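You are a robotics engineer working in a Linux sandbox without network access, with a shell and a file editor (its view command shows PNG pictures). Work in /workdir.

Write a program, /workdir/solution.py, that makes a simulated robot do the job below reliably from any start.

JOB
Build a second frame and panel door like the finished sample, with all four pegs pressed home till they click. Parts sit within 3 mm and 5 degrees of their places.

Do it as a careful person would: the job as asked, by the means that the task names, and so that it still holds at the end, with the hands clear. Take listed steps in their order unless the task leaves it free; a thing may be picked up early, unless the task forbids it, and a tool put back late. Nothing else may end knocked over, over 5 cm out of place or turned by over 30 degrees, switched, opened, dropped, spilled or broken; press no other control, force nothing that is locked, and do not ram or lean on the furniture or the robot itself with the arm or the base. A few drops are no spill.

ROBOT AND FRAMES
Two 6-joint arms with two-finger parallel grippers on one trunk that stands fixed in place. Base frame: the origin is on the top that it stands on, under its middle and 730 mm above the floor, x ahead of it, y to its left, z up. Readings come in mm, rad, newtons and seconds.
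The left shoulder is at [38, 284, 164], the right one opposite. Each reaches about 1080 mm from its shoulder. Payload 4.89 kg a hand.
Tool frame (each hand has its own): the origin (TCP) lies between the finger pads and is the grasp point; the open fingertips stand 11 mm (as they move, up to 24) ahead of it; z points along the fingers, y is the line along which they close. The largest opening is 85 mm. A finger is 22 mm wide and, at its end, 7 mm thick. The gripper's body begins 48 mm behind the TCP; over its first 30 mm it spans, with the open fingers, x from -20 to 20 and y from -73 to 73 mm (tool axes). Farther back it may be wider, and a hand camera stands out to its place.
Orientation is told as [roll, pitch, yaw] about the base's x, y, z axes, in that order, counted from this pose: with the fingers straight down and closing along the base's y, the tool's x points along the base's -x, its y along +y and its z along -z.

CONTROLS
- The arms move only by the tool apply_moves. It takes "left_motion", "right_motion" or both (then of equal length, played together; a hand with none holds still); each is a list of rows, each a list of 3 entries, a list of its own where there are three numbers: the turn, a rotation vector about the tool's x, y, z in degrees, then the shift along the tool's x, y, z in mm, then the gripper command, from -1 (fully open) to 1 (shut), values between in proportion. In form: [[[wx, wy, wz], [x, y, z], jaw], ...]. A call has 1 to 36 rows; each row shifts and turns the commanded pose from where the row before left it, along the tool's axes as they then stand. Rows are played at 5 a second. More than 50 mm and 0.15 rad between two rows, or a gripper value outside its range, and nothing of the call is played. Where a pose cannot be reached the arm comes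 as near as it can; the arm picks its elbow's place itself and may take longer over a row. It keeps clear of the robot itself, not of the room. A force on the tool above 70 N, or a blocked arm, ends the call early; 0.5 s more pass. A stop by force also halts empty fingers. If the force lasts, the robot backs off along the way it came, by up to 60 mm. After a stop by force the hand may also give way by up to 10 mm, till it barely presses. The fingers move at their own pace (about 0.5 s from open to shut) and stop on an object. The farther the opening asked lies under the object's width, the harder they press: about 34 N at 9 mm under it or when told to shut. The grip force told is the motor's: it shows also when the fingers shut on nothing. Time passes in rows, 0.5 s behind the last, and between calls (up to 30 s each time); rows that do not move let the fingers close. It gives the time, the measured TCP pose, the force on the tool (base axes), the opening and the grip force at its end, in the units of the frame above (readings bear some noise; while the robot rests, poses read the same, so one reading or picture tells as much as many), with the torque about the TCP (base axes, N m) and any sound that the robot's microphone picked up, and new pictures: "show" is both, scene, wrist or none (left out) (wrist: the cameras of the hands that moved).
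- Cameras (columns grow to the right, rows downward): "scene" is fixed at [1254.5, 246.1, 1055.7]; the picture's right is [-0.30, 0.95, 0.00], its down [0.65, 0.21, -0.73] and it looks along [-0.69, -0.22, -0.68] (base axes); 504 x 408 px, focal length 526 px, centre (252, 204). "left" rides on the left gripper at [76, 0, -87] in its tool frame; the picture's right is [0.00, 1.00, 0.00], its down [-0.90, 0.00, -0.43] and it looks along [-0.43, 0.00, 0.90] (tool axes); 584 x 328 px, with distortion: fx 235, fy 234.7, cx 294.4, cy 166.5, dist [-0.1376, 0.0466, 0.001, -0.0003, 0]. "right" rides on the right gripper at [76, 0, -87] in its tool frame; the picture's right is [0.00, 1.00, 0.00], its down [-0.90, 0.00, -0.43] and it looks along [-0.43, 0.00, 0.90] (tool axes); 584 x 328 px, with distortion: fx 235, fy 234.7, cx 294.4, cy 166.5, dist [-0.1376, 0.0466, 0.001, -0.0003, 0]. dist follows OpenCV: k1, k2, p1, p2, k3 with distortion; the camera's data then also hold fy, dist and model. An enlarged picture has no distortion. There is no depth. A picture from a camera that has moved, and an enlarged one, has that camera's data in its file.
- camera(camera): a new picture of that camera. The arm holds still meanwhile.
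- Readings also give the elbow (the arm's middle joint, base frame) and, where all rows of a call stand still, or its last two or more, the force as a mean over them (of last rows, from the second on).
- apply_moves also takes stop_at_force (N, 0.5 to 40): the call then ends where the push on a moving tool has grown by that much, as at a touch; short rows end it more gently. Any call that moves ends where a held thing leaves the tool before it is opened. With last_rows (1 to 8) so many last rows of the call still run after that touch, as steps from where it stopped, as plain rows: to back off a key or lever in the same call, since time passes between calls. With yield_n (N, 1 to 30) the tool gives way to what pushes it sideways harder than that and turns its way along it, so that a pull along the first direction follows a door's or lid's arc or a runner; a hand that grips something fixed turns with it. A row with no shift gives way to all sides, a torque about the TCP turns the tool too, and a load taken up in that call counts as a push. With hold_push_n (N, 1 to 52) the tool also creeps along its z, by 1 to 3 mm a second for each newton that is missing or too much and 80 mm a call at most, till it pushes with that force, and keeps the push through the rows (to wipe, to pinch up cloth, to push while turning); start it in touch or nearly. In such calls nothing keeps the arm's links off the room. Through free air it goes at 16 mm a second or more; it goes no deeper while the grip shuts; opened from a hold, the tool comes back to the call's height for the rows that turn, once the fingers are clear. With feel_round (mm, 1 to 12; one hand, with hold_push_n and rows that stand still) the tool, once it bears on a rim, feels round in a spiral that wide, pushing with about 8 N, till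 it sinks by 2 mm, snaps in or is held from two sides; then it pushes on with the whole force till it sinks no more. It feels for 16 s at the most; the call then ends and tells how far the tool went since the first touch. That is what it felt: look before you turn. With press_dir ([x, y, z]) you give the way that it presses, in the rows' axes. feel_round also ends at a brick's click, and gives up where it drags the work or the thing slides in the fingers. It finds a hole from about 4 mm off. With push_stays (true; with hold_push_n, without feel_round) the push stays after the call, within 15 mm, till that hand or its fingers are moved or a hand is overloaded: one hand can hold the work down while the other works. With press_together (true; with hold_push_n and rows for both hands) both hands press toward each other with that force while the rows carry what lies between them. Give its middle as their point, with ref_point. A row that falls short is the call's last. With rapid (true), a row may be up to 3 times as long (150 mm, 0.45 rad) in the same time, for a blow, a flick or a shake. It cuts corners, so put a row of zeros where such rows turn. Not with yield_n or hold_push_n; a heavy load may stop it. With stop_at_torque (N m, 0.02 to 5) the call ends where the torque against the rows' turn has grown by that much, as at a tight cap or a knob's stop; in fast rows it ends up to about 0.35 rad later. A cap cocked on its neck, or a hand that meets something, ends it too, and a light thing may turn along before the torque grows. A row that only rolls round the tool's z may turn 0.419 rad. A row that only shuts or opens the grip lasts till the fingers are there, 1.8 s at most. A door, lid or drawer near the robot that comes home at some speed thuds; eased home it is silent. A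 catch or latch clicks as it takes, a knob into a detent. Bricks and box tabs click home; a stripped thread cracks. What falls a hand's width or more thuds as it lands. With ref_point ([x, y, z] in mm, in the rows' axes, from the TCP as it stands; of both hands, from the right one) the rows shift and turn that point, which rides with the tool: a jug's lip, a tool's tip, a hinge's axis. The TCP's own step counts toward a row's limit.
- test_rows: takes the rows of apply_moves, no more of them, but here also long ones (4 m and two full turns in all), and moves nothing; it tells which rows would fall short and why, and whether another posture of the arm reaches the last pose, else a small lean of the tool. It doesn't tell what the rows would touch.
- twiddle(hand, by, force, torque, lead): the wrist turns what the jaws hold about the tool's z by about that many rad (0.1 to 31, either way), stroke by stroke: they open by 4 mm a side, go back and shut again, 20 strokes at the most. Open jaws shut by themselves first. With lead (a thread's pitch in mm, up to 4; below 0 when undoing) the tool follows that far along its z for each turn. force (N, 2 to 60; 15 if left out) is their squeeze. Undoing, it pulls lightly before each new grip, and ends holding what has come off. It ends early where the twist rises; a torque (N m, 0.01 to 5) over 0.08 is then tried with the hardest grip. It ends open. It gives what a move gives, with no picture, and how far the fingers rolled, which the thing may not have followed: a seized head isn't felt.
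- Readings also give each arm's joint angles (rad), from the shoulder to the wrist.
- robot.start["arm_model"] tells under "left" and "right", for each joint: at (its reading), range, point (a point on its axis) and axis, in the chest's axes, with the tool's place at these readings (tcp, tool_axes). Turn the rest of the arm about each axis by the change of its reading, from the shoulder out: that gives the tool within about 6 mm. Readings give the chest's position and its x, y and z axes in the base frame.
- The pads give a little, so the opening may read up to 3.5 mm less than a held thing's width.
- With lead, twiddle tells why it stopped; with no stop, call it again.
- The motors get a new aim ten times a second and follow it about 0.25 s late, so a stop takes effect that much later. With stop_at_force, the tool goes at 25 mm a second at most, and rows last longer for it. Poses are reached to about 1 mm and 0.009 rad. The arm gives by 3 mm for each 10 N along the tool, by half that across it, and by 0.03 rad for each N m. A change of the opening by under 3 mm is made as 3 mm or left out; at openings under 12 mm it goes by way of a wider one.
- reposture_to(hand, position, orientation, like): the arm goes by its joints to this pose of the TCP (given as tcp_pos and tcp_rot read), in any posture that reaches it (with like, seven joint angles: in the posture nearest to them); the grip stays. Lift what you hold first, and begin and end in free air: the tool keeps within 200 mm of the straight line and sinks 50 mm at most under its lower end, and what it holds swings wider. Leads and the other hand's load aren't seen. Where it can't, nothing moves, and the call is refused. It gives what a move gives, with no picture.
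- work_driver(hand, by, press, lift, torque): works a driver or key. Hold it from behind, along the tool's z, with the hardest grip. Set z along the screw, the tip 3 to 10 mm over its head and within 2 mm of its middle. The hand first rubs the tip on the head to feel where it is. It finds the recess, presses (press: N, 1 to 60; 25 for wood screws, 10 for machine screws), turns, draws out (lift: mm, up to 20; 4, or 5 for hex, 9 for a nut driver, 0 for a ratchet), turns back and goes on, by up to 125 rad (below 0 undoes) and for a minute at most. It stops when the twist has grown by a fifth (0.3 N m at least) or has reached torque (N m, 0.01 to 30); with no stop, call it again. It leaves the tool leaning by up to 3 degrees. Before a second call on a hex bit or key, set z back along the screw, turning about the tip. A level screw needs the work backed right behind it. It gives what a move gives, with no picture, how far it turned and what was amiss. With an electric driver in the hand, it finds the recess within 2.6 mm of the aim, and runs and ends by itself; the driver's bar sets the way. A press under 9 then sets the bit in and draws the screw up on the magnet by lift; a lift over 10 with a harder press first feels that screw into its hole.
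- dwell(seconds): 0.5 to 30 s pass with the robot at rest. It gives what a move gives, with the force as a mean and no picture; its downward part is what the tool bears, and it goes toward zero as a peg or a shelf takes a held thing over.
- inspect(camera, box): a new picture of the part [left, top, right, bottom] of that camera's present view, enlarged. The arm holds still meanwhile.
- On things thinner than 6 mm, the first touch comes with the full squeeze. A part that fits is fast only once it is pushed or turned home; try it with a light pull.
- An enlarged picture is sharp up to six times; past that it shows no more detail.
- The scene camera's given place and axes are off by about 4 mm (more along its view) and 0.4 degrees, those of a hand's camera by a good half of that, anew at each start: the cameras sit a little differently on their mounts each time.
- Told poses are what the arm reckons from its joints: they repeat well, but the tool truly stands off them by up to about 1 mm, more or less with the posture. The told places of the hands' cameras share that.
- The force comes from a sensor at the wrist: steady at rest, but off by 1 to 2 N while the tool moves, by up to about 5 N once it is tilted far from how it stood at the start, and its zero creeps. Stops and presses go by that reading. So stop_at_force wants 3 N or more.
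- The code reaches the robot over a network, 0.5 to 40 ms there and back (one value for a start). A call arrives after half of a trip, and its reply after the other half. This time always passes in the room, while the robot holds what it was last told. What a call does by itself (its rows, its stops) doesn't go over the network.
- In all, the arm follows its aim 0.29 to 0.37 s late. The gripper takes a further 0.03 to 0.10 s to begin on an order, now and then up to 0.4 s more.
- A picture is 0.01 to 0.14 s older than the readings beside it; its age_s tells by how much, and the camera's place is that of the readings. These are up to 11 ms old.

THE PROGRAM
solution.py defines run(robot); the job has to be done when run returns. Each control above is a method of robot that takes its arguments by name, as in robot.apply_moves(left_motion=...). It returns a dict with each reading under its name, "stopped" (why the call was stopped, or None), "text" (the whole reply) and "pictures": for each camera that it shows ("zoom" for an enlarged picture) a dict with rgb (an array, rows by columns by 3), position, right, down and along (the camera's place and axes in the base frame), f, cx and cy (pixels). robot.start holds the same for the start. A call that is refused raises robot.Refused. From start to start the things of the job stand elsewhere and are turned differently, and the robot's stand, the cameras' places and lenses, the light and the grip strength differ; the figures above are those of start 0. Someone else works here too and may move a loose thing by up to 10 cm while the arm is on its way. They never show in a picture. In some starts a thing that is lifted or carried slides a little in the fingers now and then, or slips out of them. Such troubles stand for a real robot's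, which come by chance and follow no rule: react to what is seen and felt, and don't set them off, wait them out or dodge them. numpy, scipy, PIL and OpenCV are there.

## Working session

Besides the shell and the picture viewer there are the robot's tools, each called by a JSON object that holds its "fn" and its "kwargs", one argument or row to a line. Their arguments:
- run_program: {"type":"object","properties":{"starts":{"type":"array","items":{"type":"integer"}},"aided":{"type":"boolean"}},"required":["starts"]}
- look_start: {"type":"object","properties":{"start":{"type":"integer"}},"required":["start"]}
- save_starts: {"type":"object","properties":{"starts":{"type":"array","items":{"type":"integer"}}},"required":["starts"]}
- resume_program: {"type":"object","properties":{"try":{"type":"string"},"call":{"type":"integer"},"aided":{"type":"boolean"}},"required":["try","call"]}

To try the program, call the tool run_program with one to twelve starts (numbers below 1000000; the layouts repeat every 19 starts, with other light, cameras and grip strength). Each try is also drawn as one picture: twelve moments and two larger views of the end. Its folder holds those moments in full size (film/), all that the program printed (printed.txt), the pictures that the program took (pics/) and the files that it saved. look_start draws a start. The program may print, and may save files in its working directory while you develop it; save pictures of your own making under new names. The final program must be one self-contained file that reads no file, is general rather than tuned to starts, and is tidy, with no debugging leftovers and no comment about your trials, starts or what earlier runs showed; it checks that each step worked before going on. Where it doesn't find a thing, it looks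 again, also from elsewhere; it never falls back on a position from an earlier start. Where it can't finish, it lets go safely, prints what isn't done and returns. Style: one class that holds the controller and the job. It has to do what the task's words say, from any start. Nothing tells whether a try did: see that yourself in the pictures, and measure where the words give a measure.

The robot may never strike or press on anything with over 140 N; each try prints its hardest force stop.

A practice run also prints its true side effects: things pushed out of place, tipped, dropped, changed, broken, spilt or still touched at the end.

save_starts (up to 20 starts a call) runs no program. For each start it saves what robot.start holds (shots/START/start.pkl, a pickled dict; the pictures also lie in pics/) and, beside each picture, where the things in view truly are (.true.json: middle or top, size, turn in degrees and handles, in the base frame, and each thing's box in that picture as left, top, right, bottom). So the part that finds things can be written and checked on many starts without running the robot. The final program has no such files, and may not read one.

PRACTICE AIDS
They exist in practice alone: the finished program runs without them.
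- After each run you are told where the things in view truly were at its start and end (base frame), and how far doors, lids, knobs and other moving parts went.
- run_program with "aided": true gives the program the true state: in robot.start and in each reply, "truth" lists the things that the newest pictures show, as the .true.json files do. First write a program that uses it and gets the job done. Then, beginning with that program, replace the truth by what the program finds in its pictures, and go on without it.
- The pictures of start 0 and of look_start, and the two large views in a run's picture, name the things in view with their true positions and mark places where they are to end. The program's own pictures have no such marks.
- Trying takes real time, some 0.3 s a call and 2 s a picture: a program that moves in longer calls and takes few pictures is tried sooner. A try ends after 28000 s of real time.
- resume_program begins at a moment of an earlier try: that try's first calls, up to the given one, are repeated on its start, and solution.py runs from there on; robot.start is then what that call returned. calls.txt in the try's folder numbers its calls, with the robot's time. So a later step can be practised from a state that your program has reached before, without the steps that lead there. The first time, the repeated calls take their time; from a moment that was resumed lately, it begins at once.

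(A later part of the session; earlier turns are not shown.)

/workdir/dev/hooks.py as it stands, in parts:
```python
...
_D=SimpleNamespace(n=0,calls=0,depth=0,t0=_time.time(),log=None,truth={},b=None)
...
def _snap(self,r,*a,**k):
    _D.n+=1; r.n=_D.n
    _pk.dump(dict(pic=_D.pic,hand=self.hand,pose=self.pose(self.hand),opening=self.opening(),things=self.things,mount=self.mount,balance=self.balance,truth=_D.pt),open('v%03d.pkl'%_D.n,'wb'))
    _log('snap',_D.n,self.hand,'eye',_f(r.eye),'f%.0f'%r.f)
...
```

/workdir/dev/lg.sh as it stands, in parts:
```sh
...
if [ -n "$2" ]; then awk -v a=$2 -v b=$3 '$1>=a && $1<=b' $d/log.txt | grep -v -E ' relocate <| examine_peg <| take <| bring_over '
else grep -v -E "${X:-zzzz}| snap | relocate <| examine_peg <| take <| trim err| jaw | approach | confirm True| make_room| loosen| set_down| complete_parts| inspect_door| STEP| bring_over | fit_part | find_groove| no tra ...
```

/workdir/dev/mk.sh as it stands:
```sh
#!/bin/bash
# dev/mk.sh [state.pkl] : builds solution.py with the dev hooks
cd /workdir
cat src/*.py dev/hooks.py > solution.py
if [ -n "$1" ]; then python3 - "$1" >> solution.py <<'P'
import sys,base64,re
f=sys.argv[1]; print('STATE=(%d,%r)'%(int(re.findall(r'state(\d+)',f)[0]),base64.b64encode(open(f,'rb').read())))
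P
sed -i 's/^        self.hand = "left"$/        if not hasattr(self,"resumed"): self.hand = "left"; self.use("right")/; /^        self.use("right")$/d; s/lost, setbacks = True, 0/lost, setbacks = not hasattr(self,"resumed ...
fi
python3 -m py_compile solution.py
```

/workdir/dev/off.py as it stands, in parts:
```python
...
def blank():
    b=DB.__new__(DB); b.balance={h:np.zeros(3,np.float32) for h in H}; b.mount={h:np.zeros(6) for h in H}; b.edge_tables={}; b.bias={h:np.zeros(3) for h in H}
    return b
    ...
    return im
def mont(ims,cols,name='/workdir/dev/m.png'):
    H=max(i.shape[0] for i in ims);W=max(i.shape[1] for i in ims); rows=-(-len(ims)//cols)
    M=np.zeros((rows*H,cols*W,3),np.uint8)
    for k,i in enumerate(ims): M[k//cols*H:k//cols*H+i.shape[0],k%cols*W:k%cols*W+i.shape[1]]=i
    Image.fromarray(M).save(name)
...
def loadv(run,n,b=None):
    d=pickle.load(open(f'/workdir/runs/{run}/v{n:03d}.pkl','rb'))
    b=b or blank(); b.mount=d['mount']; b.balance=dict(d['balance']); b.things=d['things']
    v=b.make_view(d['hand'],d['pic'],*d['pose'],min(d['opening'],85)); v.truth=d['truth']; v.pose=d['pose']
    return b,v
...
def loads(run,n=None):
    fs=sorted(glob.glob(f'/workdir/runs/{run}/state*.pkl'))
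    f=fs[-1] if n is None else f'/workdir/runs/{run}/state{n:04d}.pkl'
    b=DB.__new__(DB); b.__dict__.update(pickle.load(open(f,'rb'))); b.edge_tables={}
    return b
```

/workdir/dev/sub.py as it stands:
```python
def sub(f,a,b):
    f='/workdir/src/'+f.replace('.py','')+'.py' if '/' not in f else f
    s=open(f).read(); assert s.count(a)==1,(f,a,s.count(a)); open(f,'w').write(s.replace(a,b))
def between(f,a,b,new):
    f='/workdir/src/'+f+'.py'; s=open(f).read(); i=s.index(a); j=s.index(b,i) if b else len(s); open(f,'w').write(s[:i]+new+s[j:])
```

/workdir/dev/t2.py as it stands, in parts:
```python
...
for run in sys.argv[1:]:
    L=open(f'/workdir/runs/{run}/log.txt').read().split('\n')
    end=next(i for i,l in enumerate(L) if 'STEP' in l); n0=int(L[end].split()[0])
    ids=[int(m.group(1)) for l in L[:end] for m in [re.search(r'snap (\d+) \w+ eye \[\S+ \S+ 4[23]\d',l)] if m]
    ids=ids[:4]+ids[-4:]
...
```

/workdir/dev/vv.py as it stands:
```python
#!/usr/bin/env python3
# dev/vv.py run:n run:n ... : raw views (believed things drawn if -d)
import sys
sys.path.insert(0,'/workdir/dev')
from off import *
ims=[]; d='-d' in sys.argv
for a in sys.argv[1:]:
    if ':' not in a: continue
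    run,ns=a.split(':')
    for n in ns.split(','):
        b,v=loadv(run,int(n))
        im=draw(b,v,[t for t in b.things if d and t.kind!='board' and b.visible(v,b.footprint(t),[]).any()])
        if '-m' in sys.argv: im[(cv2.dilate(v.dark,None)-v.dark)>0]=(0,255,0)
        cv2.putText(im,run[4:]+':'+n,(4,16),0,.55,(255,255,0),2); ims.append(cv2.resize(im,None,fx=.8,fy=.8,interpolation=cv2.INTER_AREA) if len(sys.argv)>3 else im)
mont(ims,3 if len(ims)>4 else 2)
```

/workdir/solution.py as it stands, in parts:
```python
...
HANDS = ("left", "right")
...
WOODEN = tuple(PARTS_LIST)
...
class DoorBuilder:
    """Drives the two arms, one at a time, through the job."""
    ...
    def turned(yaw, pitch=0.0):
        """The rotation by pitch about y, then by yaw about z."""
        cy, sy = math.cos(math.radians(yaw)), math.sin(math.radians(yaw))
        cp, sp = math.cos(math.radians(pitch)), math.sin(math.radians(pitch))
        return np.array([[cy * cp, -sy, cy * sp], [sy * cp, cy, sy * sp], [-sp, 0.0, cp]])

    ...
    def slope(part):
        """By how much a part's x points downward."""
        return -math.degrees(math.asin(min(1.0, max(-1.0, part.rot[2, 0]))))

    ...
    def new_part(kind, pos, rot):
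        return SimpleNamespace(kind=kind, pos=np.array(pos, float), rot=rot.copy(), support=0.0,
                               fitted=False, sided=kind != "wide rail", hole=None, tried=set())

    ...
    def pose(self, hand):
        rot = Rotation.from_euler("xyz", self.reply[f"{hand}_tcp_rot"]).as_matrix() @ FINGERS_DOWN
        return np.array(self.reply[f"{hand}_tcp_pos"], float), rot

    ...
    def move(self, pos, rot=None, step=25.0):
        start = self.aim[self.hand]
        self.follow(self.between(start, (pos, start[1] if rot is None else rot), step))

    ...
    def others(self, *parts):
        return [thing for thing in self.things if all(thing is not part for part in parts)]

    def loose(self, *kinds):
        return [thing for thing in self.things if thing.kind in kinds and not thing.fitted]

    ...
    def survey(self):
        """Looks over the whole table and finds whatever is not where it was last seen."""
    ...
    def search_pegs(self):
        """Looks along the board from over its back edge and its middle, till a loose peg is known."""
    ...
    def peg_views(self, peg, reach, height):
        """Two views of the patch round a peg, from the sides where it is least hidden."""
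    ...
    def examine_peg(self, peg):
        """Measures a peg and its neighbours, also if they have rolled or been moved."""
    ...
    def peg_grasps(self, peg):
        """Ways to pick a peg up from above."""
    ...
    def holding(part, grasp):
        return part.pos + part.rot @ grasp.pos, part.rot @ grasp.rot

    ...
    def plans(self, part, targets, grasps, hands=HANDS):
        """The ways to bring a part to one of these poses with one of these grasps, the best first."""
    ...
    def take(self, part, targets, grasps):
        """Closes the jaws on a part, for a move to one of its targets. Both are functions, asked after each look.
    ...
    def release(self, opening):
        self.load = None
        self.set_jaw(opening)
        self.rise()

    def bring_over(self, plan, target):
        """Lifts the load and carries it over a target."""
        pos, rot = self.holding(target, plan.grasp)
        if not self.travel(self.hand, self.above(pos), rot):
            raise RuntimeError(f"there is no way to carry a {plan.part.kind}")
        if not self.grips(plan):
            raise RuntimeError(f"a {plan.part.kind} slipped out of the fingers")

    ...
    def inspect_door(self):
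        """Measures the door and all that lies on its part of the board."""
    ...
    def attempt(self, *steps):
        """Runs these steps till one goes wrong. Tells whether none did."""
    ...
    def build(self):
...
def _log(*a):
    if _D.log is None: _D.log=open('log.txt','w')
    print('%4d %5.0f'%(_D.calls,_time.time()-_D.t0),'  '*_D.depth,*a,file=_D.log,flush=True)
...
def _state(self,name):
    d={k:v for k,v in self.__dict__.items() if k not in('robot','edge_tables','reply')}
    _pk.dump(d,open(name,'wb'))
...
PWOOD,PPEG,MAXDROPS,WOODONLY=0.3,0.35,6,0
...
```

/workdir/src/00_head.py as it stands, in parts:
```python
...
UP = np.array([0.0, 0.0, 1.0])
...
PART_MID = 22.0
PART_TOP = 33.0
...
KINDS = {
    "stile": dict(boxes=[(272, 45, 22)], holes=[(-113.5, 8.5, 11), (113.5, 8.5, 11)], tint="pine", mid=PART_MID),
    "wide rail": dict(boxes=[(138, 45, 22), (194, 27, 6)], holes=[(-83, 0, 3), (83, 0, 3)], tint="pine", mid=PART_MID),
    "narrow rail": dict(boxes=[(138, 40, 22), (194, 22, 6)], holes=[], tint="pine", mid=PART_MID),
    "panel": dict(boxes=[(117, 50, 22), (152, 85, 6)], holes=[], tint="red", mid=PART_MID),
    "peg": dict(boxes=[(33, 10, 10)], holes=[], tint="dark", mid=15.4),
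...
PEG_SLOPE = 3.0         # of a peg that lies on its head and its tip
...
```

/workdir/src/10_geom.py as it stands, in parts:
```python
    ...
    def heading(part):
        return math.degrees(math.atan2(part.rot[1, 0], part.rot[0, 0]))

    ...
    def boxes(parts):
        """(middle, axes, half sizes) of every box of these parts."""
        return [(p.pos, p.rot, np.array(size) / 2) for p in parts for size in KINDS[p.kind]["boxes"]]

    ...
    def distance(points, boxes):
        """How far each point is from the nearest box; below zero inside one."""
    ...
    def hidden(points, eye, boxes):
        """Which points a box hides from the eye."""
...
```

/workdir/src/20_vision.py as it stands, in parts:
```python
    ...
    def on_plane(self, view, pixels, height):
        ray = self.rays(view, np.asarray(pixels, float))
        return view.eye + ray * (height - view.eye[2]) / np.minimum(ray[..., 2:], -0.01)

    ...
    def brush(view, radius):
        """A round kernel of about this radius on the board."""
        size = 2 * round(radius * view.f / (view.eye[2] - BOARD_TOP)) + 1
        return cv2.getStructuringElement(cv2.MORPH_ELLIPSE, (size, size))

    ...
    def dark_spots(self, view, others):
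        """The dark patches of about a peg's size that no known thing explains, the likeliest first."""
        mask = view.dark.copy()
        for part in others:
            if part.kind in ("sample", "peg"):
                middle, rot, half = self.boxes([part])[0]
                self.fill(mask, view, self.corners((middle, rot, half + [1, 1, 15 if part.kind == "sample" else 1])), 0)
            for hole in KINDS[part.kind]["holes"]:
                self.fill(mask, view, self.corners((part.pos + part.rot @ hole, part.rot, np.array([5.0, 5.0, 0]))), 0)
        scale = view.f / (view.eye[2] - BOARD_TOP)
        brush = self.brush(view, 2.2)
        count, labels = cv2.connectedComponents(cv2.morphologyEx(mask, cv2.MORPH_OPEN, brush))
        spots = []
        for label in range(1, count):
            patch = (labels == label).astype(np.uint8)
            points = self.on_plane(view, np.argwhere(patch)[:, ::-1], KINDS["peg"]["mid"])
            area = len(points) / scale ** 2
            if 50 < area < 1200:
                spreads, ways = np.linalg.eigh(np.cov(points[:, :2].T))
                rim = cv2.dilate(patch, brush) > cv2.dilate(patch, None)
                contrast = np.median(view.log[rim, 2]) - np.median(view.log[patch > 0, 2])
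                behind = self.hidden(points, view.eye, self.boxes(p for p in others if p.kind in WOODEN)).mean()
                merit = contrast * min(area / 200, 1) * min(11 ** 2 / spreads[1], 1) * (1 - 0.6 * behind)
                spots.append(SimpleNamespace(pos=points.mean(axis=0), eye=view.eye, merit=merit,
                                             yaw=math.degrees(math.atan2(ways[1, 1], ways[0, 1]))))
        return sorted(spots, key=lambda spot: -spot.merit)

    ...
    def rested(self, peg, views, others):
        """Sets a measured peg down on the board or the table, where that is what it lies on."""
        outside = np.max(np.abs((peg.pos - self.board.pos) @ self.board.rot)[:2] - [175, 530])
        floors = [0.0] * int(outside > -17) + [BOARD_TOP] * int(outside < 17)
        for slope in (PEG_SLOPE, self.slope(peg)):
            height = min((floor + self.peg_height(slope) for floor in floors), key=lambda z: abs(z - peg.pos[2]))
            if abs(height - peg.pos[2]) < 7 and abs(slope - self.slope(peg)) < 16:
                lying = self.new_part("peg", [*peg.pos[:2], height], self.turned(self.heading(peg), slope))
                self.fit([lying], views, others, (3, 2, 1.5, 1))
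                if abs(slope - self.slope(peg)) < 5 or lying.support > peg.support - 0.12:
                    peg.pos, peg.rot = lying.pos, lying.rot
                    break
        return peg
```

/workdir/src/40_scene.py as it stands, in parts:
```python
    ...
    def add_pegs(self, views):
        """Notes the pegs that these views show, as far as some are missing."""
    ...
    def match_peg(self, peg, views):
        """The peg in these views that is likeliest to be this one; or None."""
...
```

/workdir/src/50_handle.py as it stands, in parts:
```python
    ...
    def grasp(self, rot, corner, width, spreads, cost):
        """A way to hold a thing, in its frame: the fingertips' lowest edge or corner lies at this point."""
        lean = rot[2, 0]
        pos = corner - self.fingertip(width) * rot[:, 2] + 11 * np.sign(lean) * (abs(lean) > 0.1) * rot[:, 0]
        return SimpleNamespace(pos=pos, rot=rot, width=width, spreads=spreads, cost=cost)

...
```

```bash
cd /workdir && for d in $(ls runs); do n=$(ls runs/$d | wc -l); [ $n -gt 0 ] && echo -n "$d:$n "; done; echo; ls -la dev/*.sh dev/hooks.py dev/off.py dev/vv.py dev/data | head -30; tail -32 solution.py | head -8; cat src/*.py | wc -l; diff <(cat src/*.py) <(head -n $(cat src/*.py | wc -l) solution.py) && echo same; grep -c "topple" dev/hooks.py; ls /tmp/*.py 2>/dev/null | head
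```

```text
003_start0:18 004_start0:16 005_start13:10 006_start0:5 007_start1:5 007_start2:5 007_start3:5 007_start4:5 007_start5:5 007_start6:5 007_start7:5 007_start8:5 007_start9:5 008_start10:5 008_start11:5 008_start12:5 008_start13:5 008_start14:5 008_start15:5 008_start16:5 008_start17:5 008_start18:5 009_start11:9 010_start13:27 011_start13:7 012_start13:29 013_start13:26 014_start13:62 015_start13:65 016_start13:15 017_start13:27 018_start13:16 019_start13:21 020_start13:14 021_start0:195 021_start1:81 021_start13:107 021_start2:173 022_start0:25 023_start0:11 024_start0:16 025_start0:41 026_start1:274 026_start13:161 026_start15:233 026_start3:204 026_start4:252 026_start9:241 027_start4:6 028_start13:5 029_start8:13 030_start1:209 030_start15:169 030_start2:230 030_start4:153 030_start6:97 030_start9:162 031_start6:1 
-rw-r--r-- 1 agent agent 6525 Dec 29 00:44 dev/hooks.py
-rwxr-xr-x 1 agent agent  672 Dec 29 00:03 dev/lg.sh
-rwxr-xr-x 1 agent agent  599 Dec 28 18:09 dev/mk.sh
-rw-r--r-- 1 agent agent 2334 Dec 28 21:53 dev/off.py
-rwxr-xr-x 1 agent agent  450 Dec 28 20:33 dev/sm.sh
-rw-r--r-- 1 agent agent  704 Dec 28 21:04 dev/vv.py

dev/data:
total 86104
drwxr-xr-x 2 agent agent    4096 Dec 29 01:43 .
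drwxr-xr-x 7 agent agent    4096 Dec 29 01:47 ..
-rw-r--r-- 1 agent agent 4637776 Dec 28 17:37 s0.pkl
-rw-r--r-- 1 agent agent 4634301 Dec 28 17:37 s1.pkl
-rw-r--r-- 1 agent agent 4635918 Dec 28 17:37 s10.pkl
-rw-r--r-- 1 agent agent 4634748 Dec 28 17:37 s11.pkl
-rw-r--r-- 1 agent agent 4634421 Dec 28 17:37 s12.pkl
-rw-r--r-- 1 agent agent 4634919 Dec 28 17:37 s13.pkl
-rw-r--r-- 1 agent agent 4637554 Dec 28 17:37 s14.pkl
-rw-r--r-- 1 agent agent 4633641 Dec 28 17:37 s15.pkl
-rw-r--r-- 1 agent agent 4635114 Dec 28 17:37 s16.pkl
-rw-r--r-- 1 agent agent 4634866 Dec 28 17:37 s17.pkl
-rw-r--r-- 1 agent agent 4634073 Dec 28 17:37 s18.pkl
-rw-r--r-- 1 agent agent 4632786 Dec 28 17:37 s2.pkl
-rw-r--r-- 1 agent agent 4637380 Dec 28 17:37 s3.pkl
-rw-r--r-- 1 agent agent 4637712 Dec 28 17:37 s4.pkl
-rw-r--r-- 1 agent agent 4633645 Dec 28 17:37 s5.pkl
-rw-r--r-- 1 agent agent 4631714 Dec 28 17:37 s6.pkl
-rw-r--r-- 1 agent agent 4636386 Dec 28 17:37 s7.pkl
-rw-r--r-- 1 agent agent 4632536 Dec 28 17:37 s8.pkl
-rw-r--r-- 1 agent agent 4634047 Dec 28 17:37 s9.pkl
            b=_D.b=DoorBuilder.__new__(DoorBuilder); b.__dict__.update(_pk.loads(_b64.b64decode(STATE[1])))
            b.clicks=0; b.__dict__.setdefault('fall',None); b.__dict__.setdefault('standing',None); b.__dict__.setdefault('misses',[]); [(t.__dict__.setdefault('hole',None),t.__dict__.setdefault('tried',set())) for t in b.things]; b.robot=spy; b.edge_tables={}; b.reply=robot.dwell(seconds=.5); _D.calls=STATE[0]+1; b.resumed=True
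        _main(b)
    except Exception:
        _log(_tb.format_exc()); print(_tb.format_exc()[-900:])
    print('real %.0f s, calls %d, pics %d'%(_time.time()-_D.t0,_D.calls,_D.n))
def _main(b): b.build()
PWOOD,PPEG,MAXDROPS,WOODONLY=0.3,0.35,6,0
2043
same
1
/tmp/a.py
/tmp/e.py
/tmp/t.py
```

```bash
cd /workdir && n=$(grep -n '^PWOOD,PPEG' solution.py | cut -d: -f1) && tail -n +$((n+1)) solution.py > dev/stress.py && cat > dev/mks.sh <<'E'
#!/bin/bash
# dev/mks.sh PWOOD PPEG MAXDROPS WOODONLY [state]
cd /workdir; dev/mk.sh $5; echo "PWOOD,PPEG,MAXDROPS,WOODONLY=$1,$2,$3,$4" >> solution.py; cat dev/stress.py >> solution.py; python3 -m py_compile solution.py
E
chmod +x dev/mks.sh
cat > dev/anycall.py <<'E'

def _main(b):
    _D.calls=CALL+1
    b.aim={h:b.pose(h) for h in HANDS}
    b.hand=min(HANDS,key=lambda h:b.aim[h][0][2]); b.parked={h for h in HANDS if h!=b.hand}
    b.jaw={h:b.reply[h+'_opening'] for h in HANDS}; b.load=None; b.fall=b.aim[b.hand][0]
    if GONE is not None: b.things=b.others(min(b.loose(*WOODEN,'peg'),key=lambda t:np.linalg.norm(t.pos[:2]-GONE)))
    b.attempt(b.let_go,b.survey,b.inspect_door)
    b.build()
E
cat > /tmp/e9.py <<'E'
import sys; sys.path.insert(0,'/workdir/dev')
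from sub import *
sub('/workdir/dev/hooks.py',"dict(pic=_D.pic,","dict(pic=dict(_D.pic,rgb=cv2.imencode('.png',_D.pic['rgb'])[1]),")
sub('/workdir/dev/off.py',"    b=b or blank(); b.mount=d['mount']","    if d['pic']['rgb'].ndim<3: d['pic']['rgb']=cv2.imdecode(d['pic']['rgb'],1)\n    b=b or blank(); b.mount=d['mount']")
E
python3 /tmp/e9.py
# my own saved view dumps of early experiments are no longer needed
for d in runs/00[3-9]* runs/01* runs/02[0-5]* runs/02[7-9]*; do rm -f $d/v[0-9]*.pkl; done; du -sh runs; du -sh runs/026* runs/030* | tr '\n' ' '; ls runs/030_start1 | grep -v '^v' | head -30 | tr '\n' ' '
```

```text
1.4G	runs
142M	runs/026_start1 83M	runs/026_start13 119M	runs/026_start15 105M	runs/026_start3 129M	runs/026_start4 123M	runs/026_start9 108M	runs/030_start1 87M	runs/030_start15 119M	runs/030_start2 78M	runs/030_start4 49M	runs/030_start6 83M	runs/030_start9 calls.txt film.png log.txt printed.txt solution.py state0042.pkl state0079.pkl state0133.pkl state0176.pkl state0238.pkl state0280.pkl state0373.pkl state0434.pkl state0464.pkl state0499.pkl state0561.pkl state0669.pkl state0752.pkl 
```

```bash
cd /workdir && rm -f runs/026*/v[0-9]*.pkl runs/030_start{2,6,15}/v[0-9]*.pkl && cat > dev/exp_pegdrop.py <<'E'

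# ---- practice only: build the frame, then lay pegs on it at random and take pictures
import random as _rnd
def _main(b):
    R=_rnd.Random(int(_time.time()*1000)%100000)
    mi=DoorBuilder.missing
    DoorBuilder.missing=lambda self:(mi(self)[0],[])
    DoorBuilder.check_door=lambda self:None
    pk=DoorBuilder.park; lg=DoorBuilder.let_go
    b.build()
    DoorBuilder.missing=mi
    st=b.door['first stile']
    spots=[(sx*R.uniform(22,88),R.uniform(25,90)+sy*68) for sx in(-1,1) for sy in (0,1)]
    for x,y in spots:
        try:
            if not b.loose('peg'): b.search_pegs()
            peg=min(b.loose('peg'),key=lambda p:getattr(next(b.plans(p,[p],b.peg_grasps(p)),None),'cost',99))
            b.examine_peg(peg)
            pos=st.pos+st.rot@[x,y,22]
            yaw=R.uniform(-180,180)
            ts=[b.new_part('peg',pos,b.turned(yaw+t,b.slope(peg))) for t in(0,180)]
            plan=b.take(peg,lambda:ts,lambda:b.peg_grasps(peg))
            b.bring_over(plan,plan.target)
            b.move(*b.holding(plan.target,plan.grasp)); b.release(plan.release+8)
            b.things=b.others(peg)
            b.search_pegs=lambda:DoorBuilder.search_pegs(b)
        except (RuntimeError,ValueError) as e:
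            _log('!! exp',e); b.attempt(b.let_go)
    b.__dict__.pop('search_pegs',None)
    _log('=== DROPPED'); _state(b,'state%04d.pkl'%_D.calls)
    b.survey(); b.inspect_door()
    pegs=[t for t in _D.pt if 'dark peg' in t['name'] and t['centre'][2]>22]
    for t in pegs:
        _log('TRUE PEG',t['centre'],t['yaw'],t['tilt'])
        p=b.new_part('peg',t['centre'],b.turned(t['yaw']+90))
        b.peg_views(p,16,175)
E
dev/mk.sh; cat dev/exp_pegdrop.py >> solution.py; python3 -m py_compile solution.py
```

```text
(no output)
```

{"fn": "run_program", "kwargs": {
  "starts": [2,5,7,12,13,14],
  "aided": true
}}

```text
start 2: the program ran to its end; ended at 937 s after 832 calls; force stops 0; side effects: none; picture: runs/043_start2/film.png
truly, at the start (base frame, mm): door stile middle [295.0, 488.0, 22.0], turned 0.0 degrees; narrow door rail middle [402.0, -172.0, 22.0], turned 90.0 degrees; wide door rail middle [480.0, -172.0, 22.0], turned 90.0 degrees; wide door rail middle [324.0, -172.0, 22.0], turned -90.0 degrees; raised panel middle [482.0, 241.0, 22.0], turned 133.0 degrees; raised panel middle [195.0, 243.0, 22.0], turned 96.0 degrees; door stile middle [348.0, -18.0, 22.0], turned 90.0 degrees; finished sample door middle [348.0, -408.0, 29.0], turned 90.0 degrees; panel door parts board middle [360.0, 0.0, 8.0], turned 90.0 degrees; peg block middle [232.0, -172.0, 20.0], turned 90.0 degrees
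truly, at the end (base frame, mm): door stile middle [356.0, 165.0, 22.0], turned -90.0 degrees; narrow door rail middle [356.0, 73.0, 22.0], turned 90.0 degrees; wide door rail middle [470.0, 73.0, 22.0], turned 90.0 degrees; wide door rail middle [243.0, 73.0, 22.0], turned -90.0 degrees; raised panel middle [411.0, 74.0, 22.0], turned 90.0 degrees; raised panel middle [300.0, 74.0, 22.0], turned 90.0 degrees; dark peg middle [391.0, 120.0, 37.0], turned -66.0 degrees; dark peg middle [314.0, 10.0, 29.0], turned -93.0 degrees; dark peg middle [271.0, 96.0, 37.0], turned -114.0 degrees; dark peg middle [414.0, 17.0, 37.0], turned -32.0 degrees; door stile middle [357.0, -18.0, 22.0], turned 90.0 degrees; panel door parts board middle [360.0, 0.0, 8.0], turned 90.0 degrees; peg block middle [233.0, -166.0, 20.0], turned 89.0 degrees; finished sample door middle [348.0, -408.0, 29.0], turned 90.0 degrees
Setback: a move was stopped: stopped in row 10 (left hand): the held thing left the tool; the commanded pose is now the measured one
Setback: a move was stopped: stopped in row 9 (right hand): the held thing left the tool; the commanded pose is now the measured one
Setback: a move was stopped: stopped in row 4 (left hand): the held thing left the tool; the commanded pose is now the measured one
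real 920 s, calls 832, pics 177

start 5: the program ran to its end; ended at 747 s after 588 calls; force stops 0; side effects: none; picture: runs/043_start5/film.png
truly, at the start (base frame, mm): door stile middle [348.0, 498.0, 22.0], turned -90.0 degrees; narrow door rail middle [402.0, -172.0, 22.0], turned 90.0 degrees; wide door rail middle [480.0, -172.0, 22.0], turned 90.0 degrees; wide door rail middle [433.0, 64.0, 22.0], turned -8.0 degrees; raised panel middle [459.0, 355.0, 22.0], turned -5.0 degrees; raised panel middle [187.0, 191.0, 22.0], turned 111.0 degrees; door stile middle [348.0, -18.0, 22.0], turned 90.0 degrees; panel door parts board middle [360.0, 0.0, 8.0], turned 90.0 degrees; peg block middle [232.0, -172.0, 20.0], turned 90.0 degrees
truly, at the end (base frame, mm): door stile middle [348.0, 165.0, 22.0], turned -90.0 degrees; narrow door rail middle [348.0, 73.0, 22.0], turned 90.0 degrees; wide door rail middle [234.0, 73.0, 22.0], turned -90.0 degrees; wide door rail middle [462.0, 73.0, 22.0], turned 90.0 degrees; raised panel middle [403.0, 74.0, 22.0], turned -90.0 degrees; raised panel middle [292.0, 74.0, 22.0], turned 90.0 degrees; dark peg middle [413.0, 73.0, 37.0], turned 69.0 degrees; dark peg middle [429.0, 96.0, 37.0], turned 67.0 degrees; dark peg middle [337.0, 25.0, 37.0], turned 14.0 degrees; door stile middle [348.0, -18.0, 22.0], turned 90.0 degrees; panel door parts board middle [360.0, 0.0, 8.0], turned 90.0 degrees; peg block middle [232.0, -172.0, 20.0], turned 90.0 degrees
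real 726 s, calls 588, pics 127

start 7: the program ran to its end; ended at 716 s after 580 calls; force stops 0; side effects: none; picture: runs/043_start7/film.png
truly, at the start (base frame, mm): door stile middle [348.0, 398.0, 22.0], turned -90.0 degrees; narrow door rail middle [402.0, -272.0, 22.0], turned 90.0 degrees; wide door rail middle [534.0, -274.0, 22.0], turned -91.0 degrees; wide door rail middle [324.0, -272.0, 22.0], turned -90.0 degrees; raised panel middle [463.0, 175.0, 22.0], turned -90.0 degrees; raised panel middle [227.0, 202.0, 22.0], turned 11.0 degrees; door stile middle [348.0, -118.0, 22.0], turned 90.0 degrees; finished sample door middle [348.0, -508.0, 29.0], turned 90.0 degrees; panel door parts board middle [360.0, -100.0, 8.0], turned 90.0 degrees; peg block middle [232.0, -272.0, 20.0], turned 90.0 degrees; split spindle middle [236.0, 485.0, 82.0], turned 90.0 degrees; turned knob middle [225.0, 562.0, 193.0], turned 90.0 degrees
truly, at the end (base frame, mm): door stile middle [350.0, 65.0, 22.0], turned -90.0 degrees; narrow door rail middle [350.0, -27.0, 22.0], turned 90.0 degrees; wide door rail middle [464.0, -27.0, 22.0], turned 90.0 degrees; wide door rail middle [237.0, -27.0, 22.0], turned -90.0 degrees; raised panel middle [406.0, -27.0, 22.0], turned -90.0 degrees; raised panel middle [295.0, -27.0, 22.0], turned 90.0 degrees; dark peg middle [277.0, -47.0, 37.0], turned -51.0 degrees; dark peg middle [405.0, -71.0, 37.0], turned -50.0 degrees; dark peg middle [427.0, 38.0, 37.0], turned -8.0 degrees; dark peg middle [269.0, 3.0, 37.0], turned 39.0 degrees; door stile middle [351.0, -118.0, 22.0], turned 90.0 degrees; panel door parts board middle [360.0, -100.0, 8.0], turned 90.0 degrees; peg block middle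 [232.0, -272.0, 20.0], turned 90.0 degrees
real 725 s, calls 580, pics 125

start 12: the program ran to its end; ended at 827 s after 660 calls; force stops 0; side effects: none; picture: runs/043_start12/film.png
truly, at the start (base frame, mm): door stile middle [348.0, 498.0, 22.0], turned -90.0 degrees; narrow door rail middle [454.0, 63.0, 22.0], turned -170.0 degrees; wide door rail middle [416.0, -154.0, 22.0], turned -107.0 degrees; wide door rail middle [324.0, -172.0, 22.0], turned -90.0 degrees; raised panel middle [432.0, 362.0, 22.0], turned -147.0 degrees; raised panel middle [230.0, 271.0, 22.0], turned 13.0 degrees; dark peg middle [267.0, -147.0, 15.0], turned -8.0 degrees; door stile middle [348.0, -18.0, 22.0], turned 90.0 degrees; panel door parts board middle [360.0, 0.0, 8.0], turned 90.0 degrees; peg block middle [232.0, -172.0, 20.0], turned 90.0 degrees; turned knob middle [225.0, 662.0, 193.0], turned 90.0 degrees; split spindle middle [236.0, 585.0, 82.0], turned 90.0 degrees
truly, at the end (base frame, mm): door stile middle [356.0, 165.0, 22.0], turned -90.0 degrees; narrow door rail middle [356.0, 73.0, 22.0], turned -90.0 degrees; wide door rail middle [470.0, 73.0, 22.0], turned 90.0 degrees; wide door rail middle [242.0, 73.0, 22.0], turned -90.0 degrees; raised panel middle [411.0, 74.0, 22.0], turned -90.0 degrees; raised panel middle [300.0, 74.0, 22.0], turned 90.0 degrees; dark peg middle [310.0, 15.0, 36.0], turned 122.0 degrees; dark peg middle [396.0, 60.0, 37.0], turned -152.0 degrees; dark peg middle [390.0, 131.0, 37.0], turned 112.0 degrees; dark peg middle [302.0, 112.0, 37.0], turned -9.0 degrees; door stile middle [356.0, -18.0, 22.0], turned 90.0 degrees; panel door parts board middle [360.0, 0.0, 8.0], turned 90.0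 degrees; peg block middle [232.0, -172.0, 20.0], turned 90.0 degrees
Setback: a move was stopped: stopped in row 3 (left hand): the held thing left the tool; the commanded pose is now the measured one
real 817 s, calls 660, pics 141

start 13: the program ran to its end; ended at 751 s after 626 calls; force stops 0; side effects: none; picture: runs/043_start13/film.png
truly, at the start (base frame, mm): door stile middle [348.0, 498.0, 22.0], turned -90.0 degrees; narrow door rail middle [402.0, -172.0, 22.0], turned 90.0 degrees; wide door rail middle [480.0, -172.0, 22.0], turned 90.0 degrees; wide door rail middle [324.0, -172.0, 22.0], turned -90.0 degrees; raised panel middle [412.0, 368.0, 22.0], turned 90.0 degrees; raised panel middle [215.0, 308.0, 22.0], turned 63.0 degrees; door stile middle [348.0, -18.0, 22.0], turned 90.0 degrees; turned knob middle [225.0, 662.0, 193.0], turned 90.0 degrees; split spindle middle [236.0, 585.0, 82.0], turned 90.0 degrees; panel door parts board middle [360.0, 0.0, 8.0], turned 90.0 degrees; split spindle middle [184.0, 585.0, 82.0], turned -170.0 degrees; spindle block middle [210.0, 585.0, 11.0], turned 90.0 degrees; spindle middle [225.0, 710.0, 96.0], turned 90.0 degrees
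truly, at the end (base frame, mm): door stile middle [347.0, 165.0, 22.0], turned -90.0 degrees; narrow door rail middle [347.0, 73.0, 22.0], turned 90.0 degrees; wide door rail middle [461.0, 73.0, 22.0], turned 90.0 degrees; wide door rail middle [234.0, 73.0, 22.0], turned -90.0 degrees; raised panel middle [403.0, 74.0, 22.0], turned 90.0 degrees; raised panel middle [292.0, 73.0, 22.0], turned 90.0 degrees; dark peg middle [289.0, 58.0, 37.0], turned -151.0 degrees; dark peg middle [377.0, 109.0, 37.0], turned 28.0 degrees; dark peg middle [383.0, 41.0, 37.0], turned -89.0 degrees; dark peg middle [262.0, 90.0, 32.0], turned -155.0 degrees; door stile middle [347.0, -18.0, 22.0], turned 90.0 degrees; panel door parts board middle [360.0, 0.0, 8.0], turned 90.0 degrees; peg block middle [232.0, -172.0, 20.0], turned 90.0 degrees
real 735 s, calls 626, pics 132

start 14: the program ran to its end; ended at 763 s after 625 calls; force stops 0; side effects: none; picture: runs/043_start14/film.png
truly, at the start (base frame, mm): door stile middle [348.0, 398.0, 22.0], turned -90.0 degrees; narrow door rail middle [460.0, -233.0, 22.0], turned -166.0 degrees; wide door rail middle [466.0, 25.0, 22.0], turned 177.0 degrees; wide door rail middle [324.0, -272.0, 22.0], turned -90.0 degrees; raised panel middle [412.0, 268.0, 22.0], turned 90.0 degrees; raised panel middle [195.0, 219.0, 22.0], turned -99.0 degrees; dark peg middle [270.0, -236.0, 15.0], turned -146.0 degrees; dark peg middle [261.0, -298.0, 15.0], turned 138.0 degrees; dark peg middle [219.0, -7.0, 15.0], turned -125.0 degrees; door stile middle [348.0, -118.0, 22.0], turned 90.0 degrees; panel door parts board middle [360.0, -100.0, 8.0], turned 90.0 degrees; split spindle middle [236.0, 485.0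, 82.0], turned 90.0 degrees; turned knob middle [225.0, 562.0, 193.0], turned 90.0 degrees; peg block middle [232.0, -272.0, 20.0], turned 90.0 degrees
truly, at the end (base frame, mm): door stile middle [349.0, 65.0, 22.0], turned -90.0 degrees; narrow door rail middle [349.0, -27.0, 22.0], turned -90.0 degrees; wide door rail middle [463.0, -27.0, 22.0], turned 90.0 degrees; wide door rail middle [236.0, -27.0, 22.0], turned -90.0 degrees; raised panel middle [404.0, -26.0, 22.0], turned 90.0 degrees; raised panel middle [293.0, -27.0, 22.0], turned -90.0 degrees; dark peg middle [267.0, -91.0, 37.0], turned -156.0 degrees; dark peg middle [428.0, -36.0, 37.0], turned -137.0 degrees; dark peg middle [404.0, 17.0, 37.0], turned 48.0 degrees; dark peg middle [269.0, 31.0, 37.0], turned -54.0 degrees; door stile middle [349.0, -118.0, 22.0], turned 90.0 degrees; panel door parts board middle [360.0, -100.0, 8.0], turned 90.0 degrees; peg block middle [229.0, -272.0, 20.0], turned 88.0 degrees
real 752 s, calls 625, pics 133
```

```bash
cd /workdir && for d in runs/043_*; do echo "== $d"; awk '/=== DROPPED/{f=1} f' $d/log.txt | grep -E 'snap|TRUE PEG|<peg' | sed -E 's/^ *([0-9]+) +[0-9]+ +//; s/snap ([0-9]+) .*/v\1/' | tr '\n' ' ' | cut -c1-700; echo; done
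```

```text
== runs/043_start12
v125 v126 v127 v128 v129 v130 v131 v132 v133 TRUE PEG [310.0, 15.0, 36.0] 122.0 90 v134 v135 TRUE PEG [396.0, 60.0, 37.0] -152.0 86 v136 v137 TRUE PEG [390.0, 131.0, 37.0] 112.0 81 v138 v139 TRUE PEG [302.0, 112.0, 37.0] -9.0 86 v140 v141 

== runs/043_start13
v116 v117 v118 v119 v120 v121 v122 v123 v124 TRUE PEG [289.0, 58.0, 37.0] -151.0 86 v125 v126 TRUE PEG [377.0, 109.0, 37.0] 28.0 90 v127 v128 TRUE PEG [383.0, 41.0, 37.0] -89.0 84 v129 v130 TRUE PEG [262.0, 90.0, 32.0] -155.0 76 v131 v132 

== runs/043_start14
v117 v118 v119 v120 v121 v122 v123 v124 v125 TRUE PEG [267.0, -91.0, 37.0] -156.0 87 v126 v127 TRUE PEG [428.0, -36.0, 37.0] -137.0 81 v128 v129 TRUE PEG [404.0, 17.0, 37.0] 48.0 86 v130 v131 TRUE PEG [269.0, 31.0, 37.0] -54.0 89 v132 v133 

== runs/043_start2
v161 v162 v163 v164 v165 v166 v167 v168 v169 TRUE PEG [391.0, 120.0, 37.0] -66.0 84 v170 v171 TRUE PEG [314.0, 10.0, 29.0] -93.0 86 v172 v173 TRUE PEG [271.0, 96.0, 37.0] -114.0 87 v174 v175 TRUE PEG [414.0, 17.0, 37.0] -32.0 89 v176 v177 

== runs/043_start5
v111 v112 v113 v114 v115 v116 v117 v118 v119 TRUE PEG [278.0, 109.0, 37.0] -104.0 86 v120 v121 TRUE PEG [413.0, 73.0, 37.0] 69.0 86 v122 v123 TRUE PEG [429.0, 96.0, 37.0] 67.0 88 v124 v125 TRUE PEG [337.0, 25.0, 37.0] 14.0 86 v126 v127 

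== runs/043_start7
v109 v110 v111 v112 v113 v114 v115 v116 v117 TRUE PEG [277.0, -47.0, 37.0] -51.0 85 v118 v119 TRUE PEG [405.0, -71.0, 37.0] -50.0 86 v120 v121 TRUE PEG [427.0, 38.0, 37.0] -8.0 87 v122 v123 TRUE PEG [269.0, 3.0, 37.0] 39.0 88 v124 v125 
```

```bash
cd /workdir && python3 dev/vv.py -m 043_start12:133,134 043_start13:124,131 043_start2:169,172
```

```text
(no output)
```

View /workdir/dev/m.png

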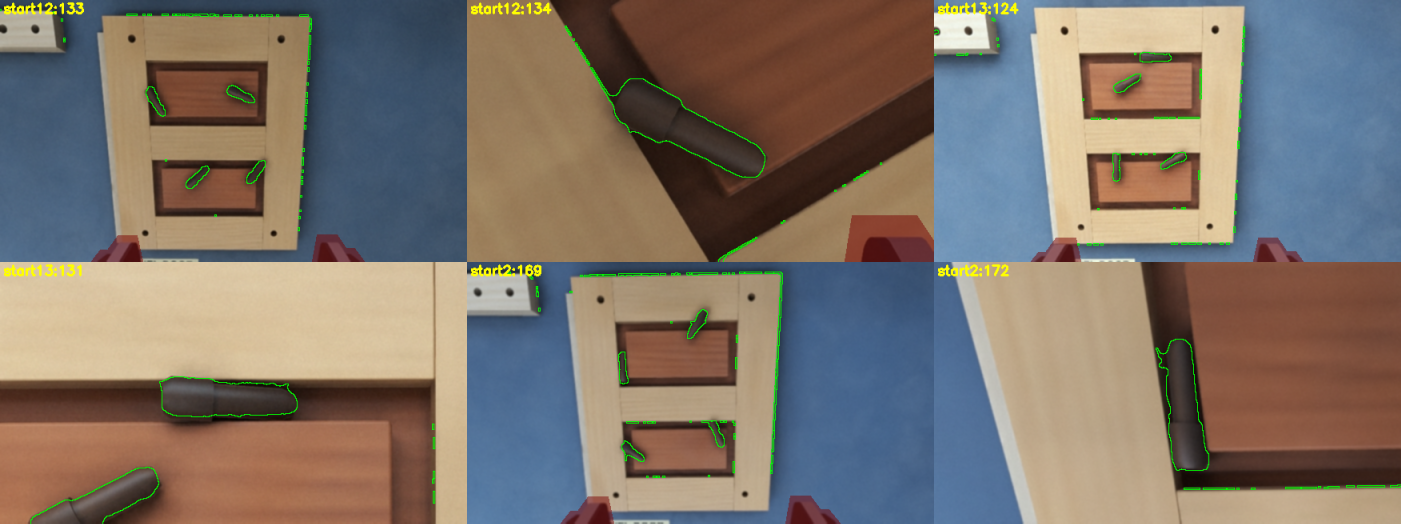

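```bash
cd /workdir && cp -r src dev/src_bak_043 && cat > /tmp/e10.py <<'E'
import sys; sys.path.insert(0,'/workdir/dev')
from sub import *
sub('20_vision','''            points = self.on_plane(view, np.argwhere(patch)[:, ::-1], KINDS["peg"]["mid"])
            area = len(points) / scale ** 2
            if 50 < area < 1200:
                spreads, ways = np.linalg.eigh(np.cov(points[:, :2].T))
                rim = cv2.dilate(patch, brush) > cv2.dilate(patch, None)
                contrast = np.median(view.log[rim, 2]) - np.median(view.log[patch > 0, 2])
                behind = self.hidden(points, view.eye, self.boxes(p for p in others if p.kind in WOODEN)).mean()
''','''            pixels = np.argwhere(patch)[:, ::-1]
            area = len(pixels) / scale ** 2
            if 50 < area < 1200:
                points = self.on_plane(view, pixels, PART_TOP + 4)
                on_wood = np.mean(self.distance(points - 14 * UP, wood) < 1) > 0.8
                points = points if on_wood else self.on_plane(view, pixels, KINDS["peg"]["mid"])
                spreads, ways = np.linalg.eigh(np.cov(points[:, :2].T))
                rim = cv2.dilate(patch, brush) > cv2.dilate(patch, None)
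                contrast = np.median(view.log[rim], axis=0) - np.median(view.log[patch > 0], axis=0)
                contrast = max(contrast[0], 0.25) if on_wood else contrast[2]
                behind = self.hidden(points, view.eye, wood).mean()
''')
sub('20_vision','''        brush = self.brush(view, 2.2)
''','''        brush, wood = self.brush(view, 2.2), self.boxes(part for part in others if part.kind in WOODEN)
''')
sub('20_vision','''        """Sets a measured peg down on the board or the table, where that is what it lies on."""''','''        """Sets a measured peg down on the table, the board or a part, where that is what it lies on."""''')
sub('20_vision','''        for slope in (PEG_SLOPE, self.slope(peg)):''','''        if self.distance(peg.pos * [1, 1, 0] + PART_MID * UP, self.boxes(p for p in others if p.kind in WOODEN)) < 0:
            floors += [PART_MID + 3, PART_TOP]
        for slope in (PEG_SLOPE, self.slope(peg)):''')
E
python3 /tmp/e10.py && cat > /tmp/t3.py <<'E'
import sys,re; sys.path.insert(0,'/workdir/dev')
from off import *
from types import SimpleNamespace
for run in sys.argv[1:]:
    L=open(f'/workdir/runs/{run}/log.txt').read(); L=L[L.index('=== DROPPED'):]
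    vs=[int(x) for x in re.findall(r'snap (\d+)',L)]
    st=loads(run); b=st; b.edge_tables={}
    def lv(n):
        th=b.things; _,v=loadv(run,n,b); b.things=th; return v
    b.things=b.others(*b.loose('peg'))
    sw=[lv(n) for n in vs[:8]]; t0=time.time(); b.add_pegs(sw); n1=len(b.loose('peg')); t1=time.time()-t0
    keep=b.things
    b.things=b.others(*b.loose('peg')); v=lv(vs[8]); b.add_pegs([v]); n2=len(b.loose('peg'))
    b.things=keep; b.add_pegs([v])
    print(run,'sweep',n1,'%.0fs'%t1,'door view',n2)
    for k,m in enumerate(re.findall(r'TRUE PEG \[(.*?)\] (\S+) (\S+)',L)):
        c=np.array(eval(m[0])); views=[lv(n) for n in vs[9+2*k:11+2*k]]
        p=min(b.loose('peg'),key=lambda p:np.linalg.norm(p.pos-c)); d0=(p.pos-c).round(1)
        f=b.match_peg(p,views)
        if f: p.pos,p.rot=f.pos,f.rot
        b.hand='left'; pl=next(b.plans(p,[p],b.peg_grasps(p)),None)
        print('  ',c,'tilt',m[2],'first',d0,'close',f and ((f.pos-c).round(1),round(b.slope(f)),round(f.support,2)),'dyaw',f and round((b.heading(f)-float(m[1])-90+180)%360-180),pl and (pl.grasp.width,round(pl.cost,1)))
E
python3 /tmp/t3.py 043_start12 043_start13 043_start14 043_start2 043_start5 043_start7 | sed 's/array//; s/np.float64//g'
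```

```text
043_start12 sweep 4 8s door view 4
   [310.  15.  36.] tilt 90 first [-1.5  0.1  1.8] close (([0.4, 1.3, 1.8]), 3, (0.82)) dyaw 180 (10, (0.4))
   [396.  60.  37.] tilt 86 first [0.9 1.8 0.8] close None dyaw None (10, (0.8))
   [390. 131.  37.] tilt 81 first [-1.4  0.9  0.8] close (([0. , 1.7, 0.8]), 3, (0.83)) dyaw -60 (10, (0.8))
   [302. 112.  37.] tilt 86 first [-3.3 -3.1 -9.4] close None dyaw None (10, (0.3))
043_start13 sweep 4 8s door view 4
   [289.  58.  37.] tilt 86 first [-0.  -0.7  0.8] close None dyaw None (10, (0.4))
   [377. 109.  37.] tilt 90 first [-0.8 -1.1  0.8] close (([-0.8, -0.9,  0.8]), 3, (0.96)) dyaw 180 (10, (0.4))
   [383.  41.  37.] tilt 84 first [ 0.6 -0.6  0.8] close (([-0.3, -0.9,  0.8]), 3, (0.98)) dyaw 179 (10, (0.6))
   [262.  90.  32.] tilt 76 first [ 1.6 -0.1  5.8] close (([-0.6, -0.4, -2.2]), 3, (0.81)) dyaw 155 None
043_start14 sweep 4 6s door view 4
   [267. -91.  37.] tilt 87 first [0.8 0.7 0.8] close (([0.8, 0.5, 0.8]), 3, (0.98)) dyaw -164 (10, (0.8))
   [428. -36.  37.] tilt 81 first [0.7 0.8 0.8] close (([-7.6,  9.3, -9.4]), 87, (0.59)) dyaw -176 (10, (0.1))
   [404.  17.  37.] tilt 86 first [ 0.9 -0.1  0.8] close None dyaw None (10, (0.3))
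   [269.  31.  37.] tilt 89 first [1.5 1.4 0.8] close (([0.8, 0.5, 0.8]), 3, (0.75)) dyaw -179 (10, (0.5))
043_start2 sweep 4 8s door view 4
   [391. 120.  37.] tilt 84 first [ 0.9 -0.6  0.8] close (([0.6, 0.1, 0.8]), 3, (0.95)) dyaw -179 (10, (0.4))
   [314.  10.  29.] tilt 86 first [ 0.1 -0.2  0.8] close (([-0.3,  1.1,  0.8]), 3, (0.83)) dyaw -179 None
   [271.  96.  37.] tilt 87 first [ 1.1 -0.1  0.8] close (([0.6, 1.2, 0.8]), 3, (1.0)) dyaw -12 (10, (0.7))
   [414.  17.  37.] tilt 89 first [-0.2  0.6  0.8] close (([-0.2,  0.9,  0.8]), 3, (0.99)) dyaw -3 (10, (0.6))
043_start5 sweep 4 7s door view 4
   [278. 109.  37.] tilt 86 first [-0.5  0.1  0.8] close (([0.8, 1. , 0.8]), 3, (0.84)) dyaw 4 (10, (1.0))
   [413.  73.  37.] tilt 86 first [-0.3  0.1  0.8] close None dyaw None (10, (0.9))
   [429.  96.  37.] tilt 88 first [1.1 0.5 0.8] close (([1.5, 1. , 0.8]), 3, (0.89)) dyaw -10 (33, (3.4))
   [337.  25.  37.] tilt 86 first [0.3 0.9 0.8] close (([0.4, 1.3, 0.8]), 3, (0.94)) dyaw -176 (10, (0.7))
043_start7 sweep 4 6s door view 4
   [277. -47.  37.] tilt 85 first [-0.4 -0.   0.8] close None dyaw None (10, (0.7))
   [405. -71.  37.] tilt 86 first [ 0.4 -0.1  0.8] close (([ 9.5,  8.3, -9.3]), -87, (0.5)) dyaw 75 (10, (0.2))
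   [427.  38.  37.] tilt 87 first [0.3 0.3 0.8] close (([ 0.4, -0.9,  0.8]), 3, (0.99)) dyaw 1 (10, (0.7))
   [269.   3.  37.] tilt 88 first [-1.8 -0.3  0.8] close (([-0.1, -0.4,  0.8]), 3, (0.98)) dyaw -180 (10, (0.5))
```

```bash
cd /workdir && python3 dev/vv.py -m 043_start12:136,137 043_start13:125,126 043_start14:128,129
```

```text
(no output)
```

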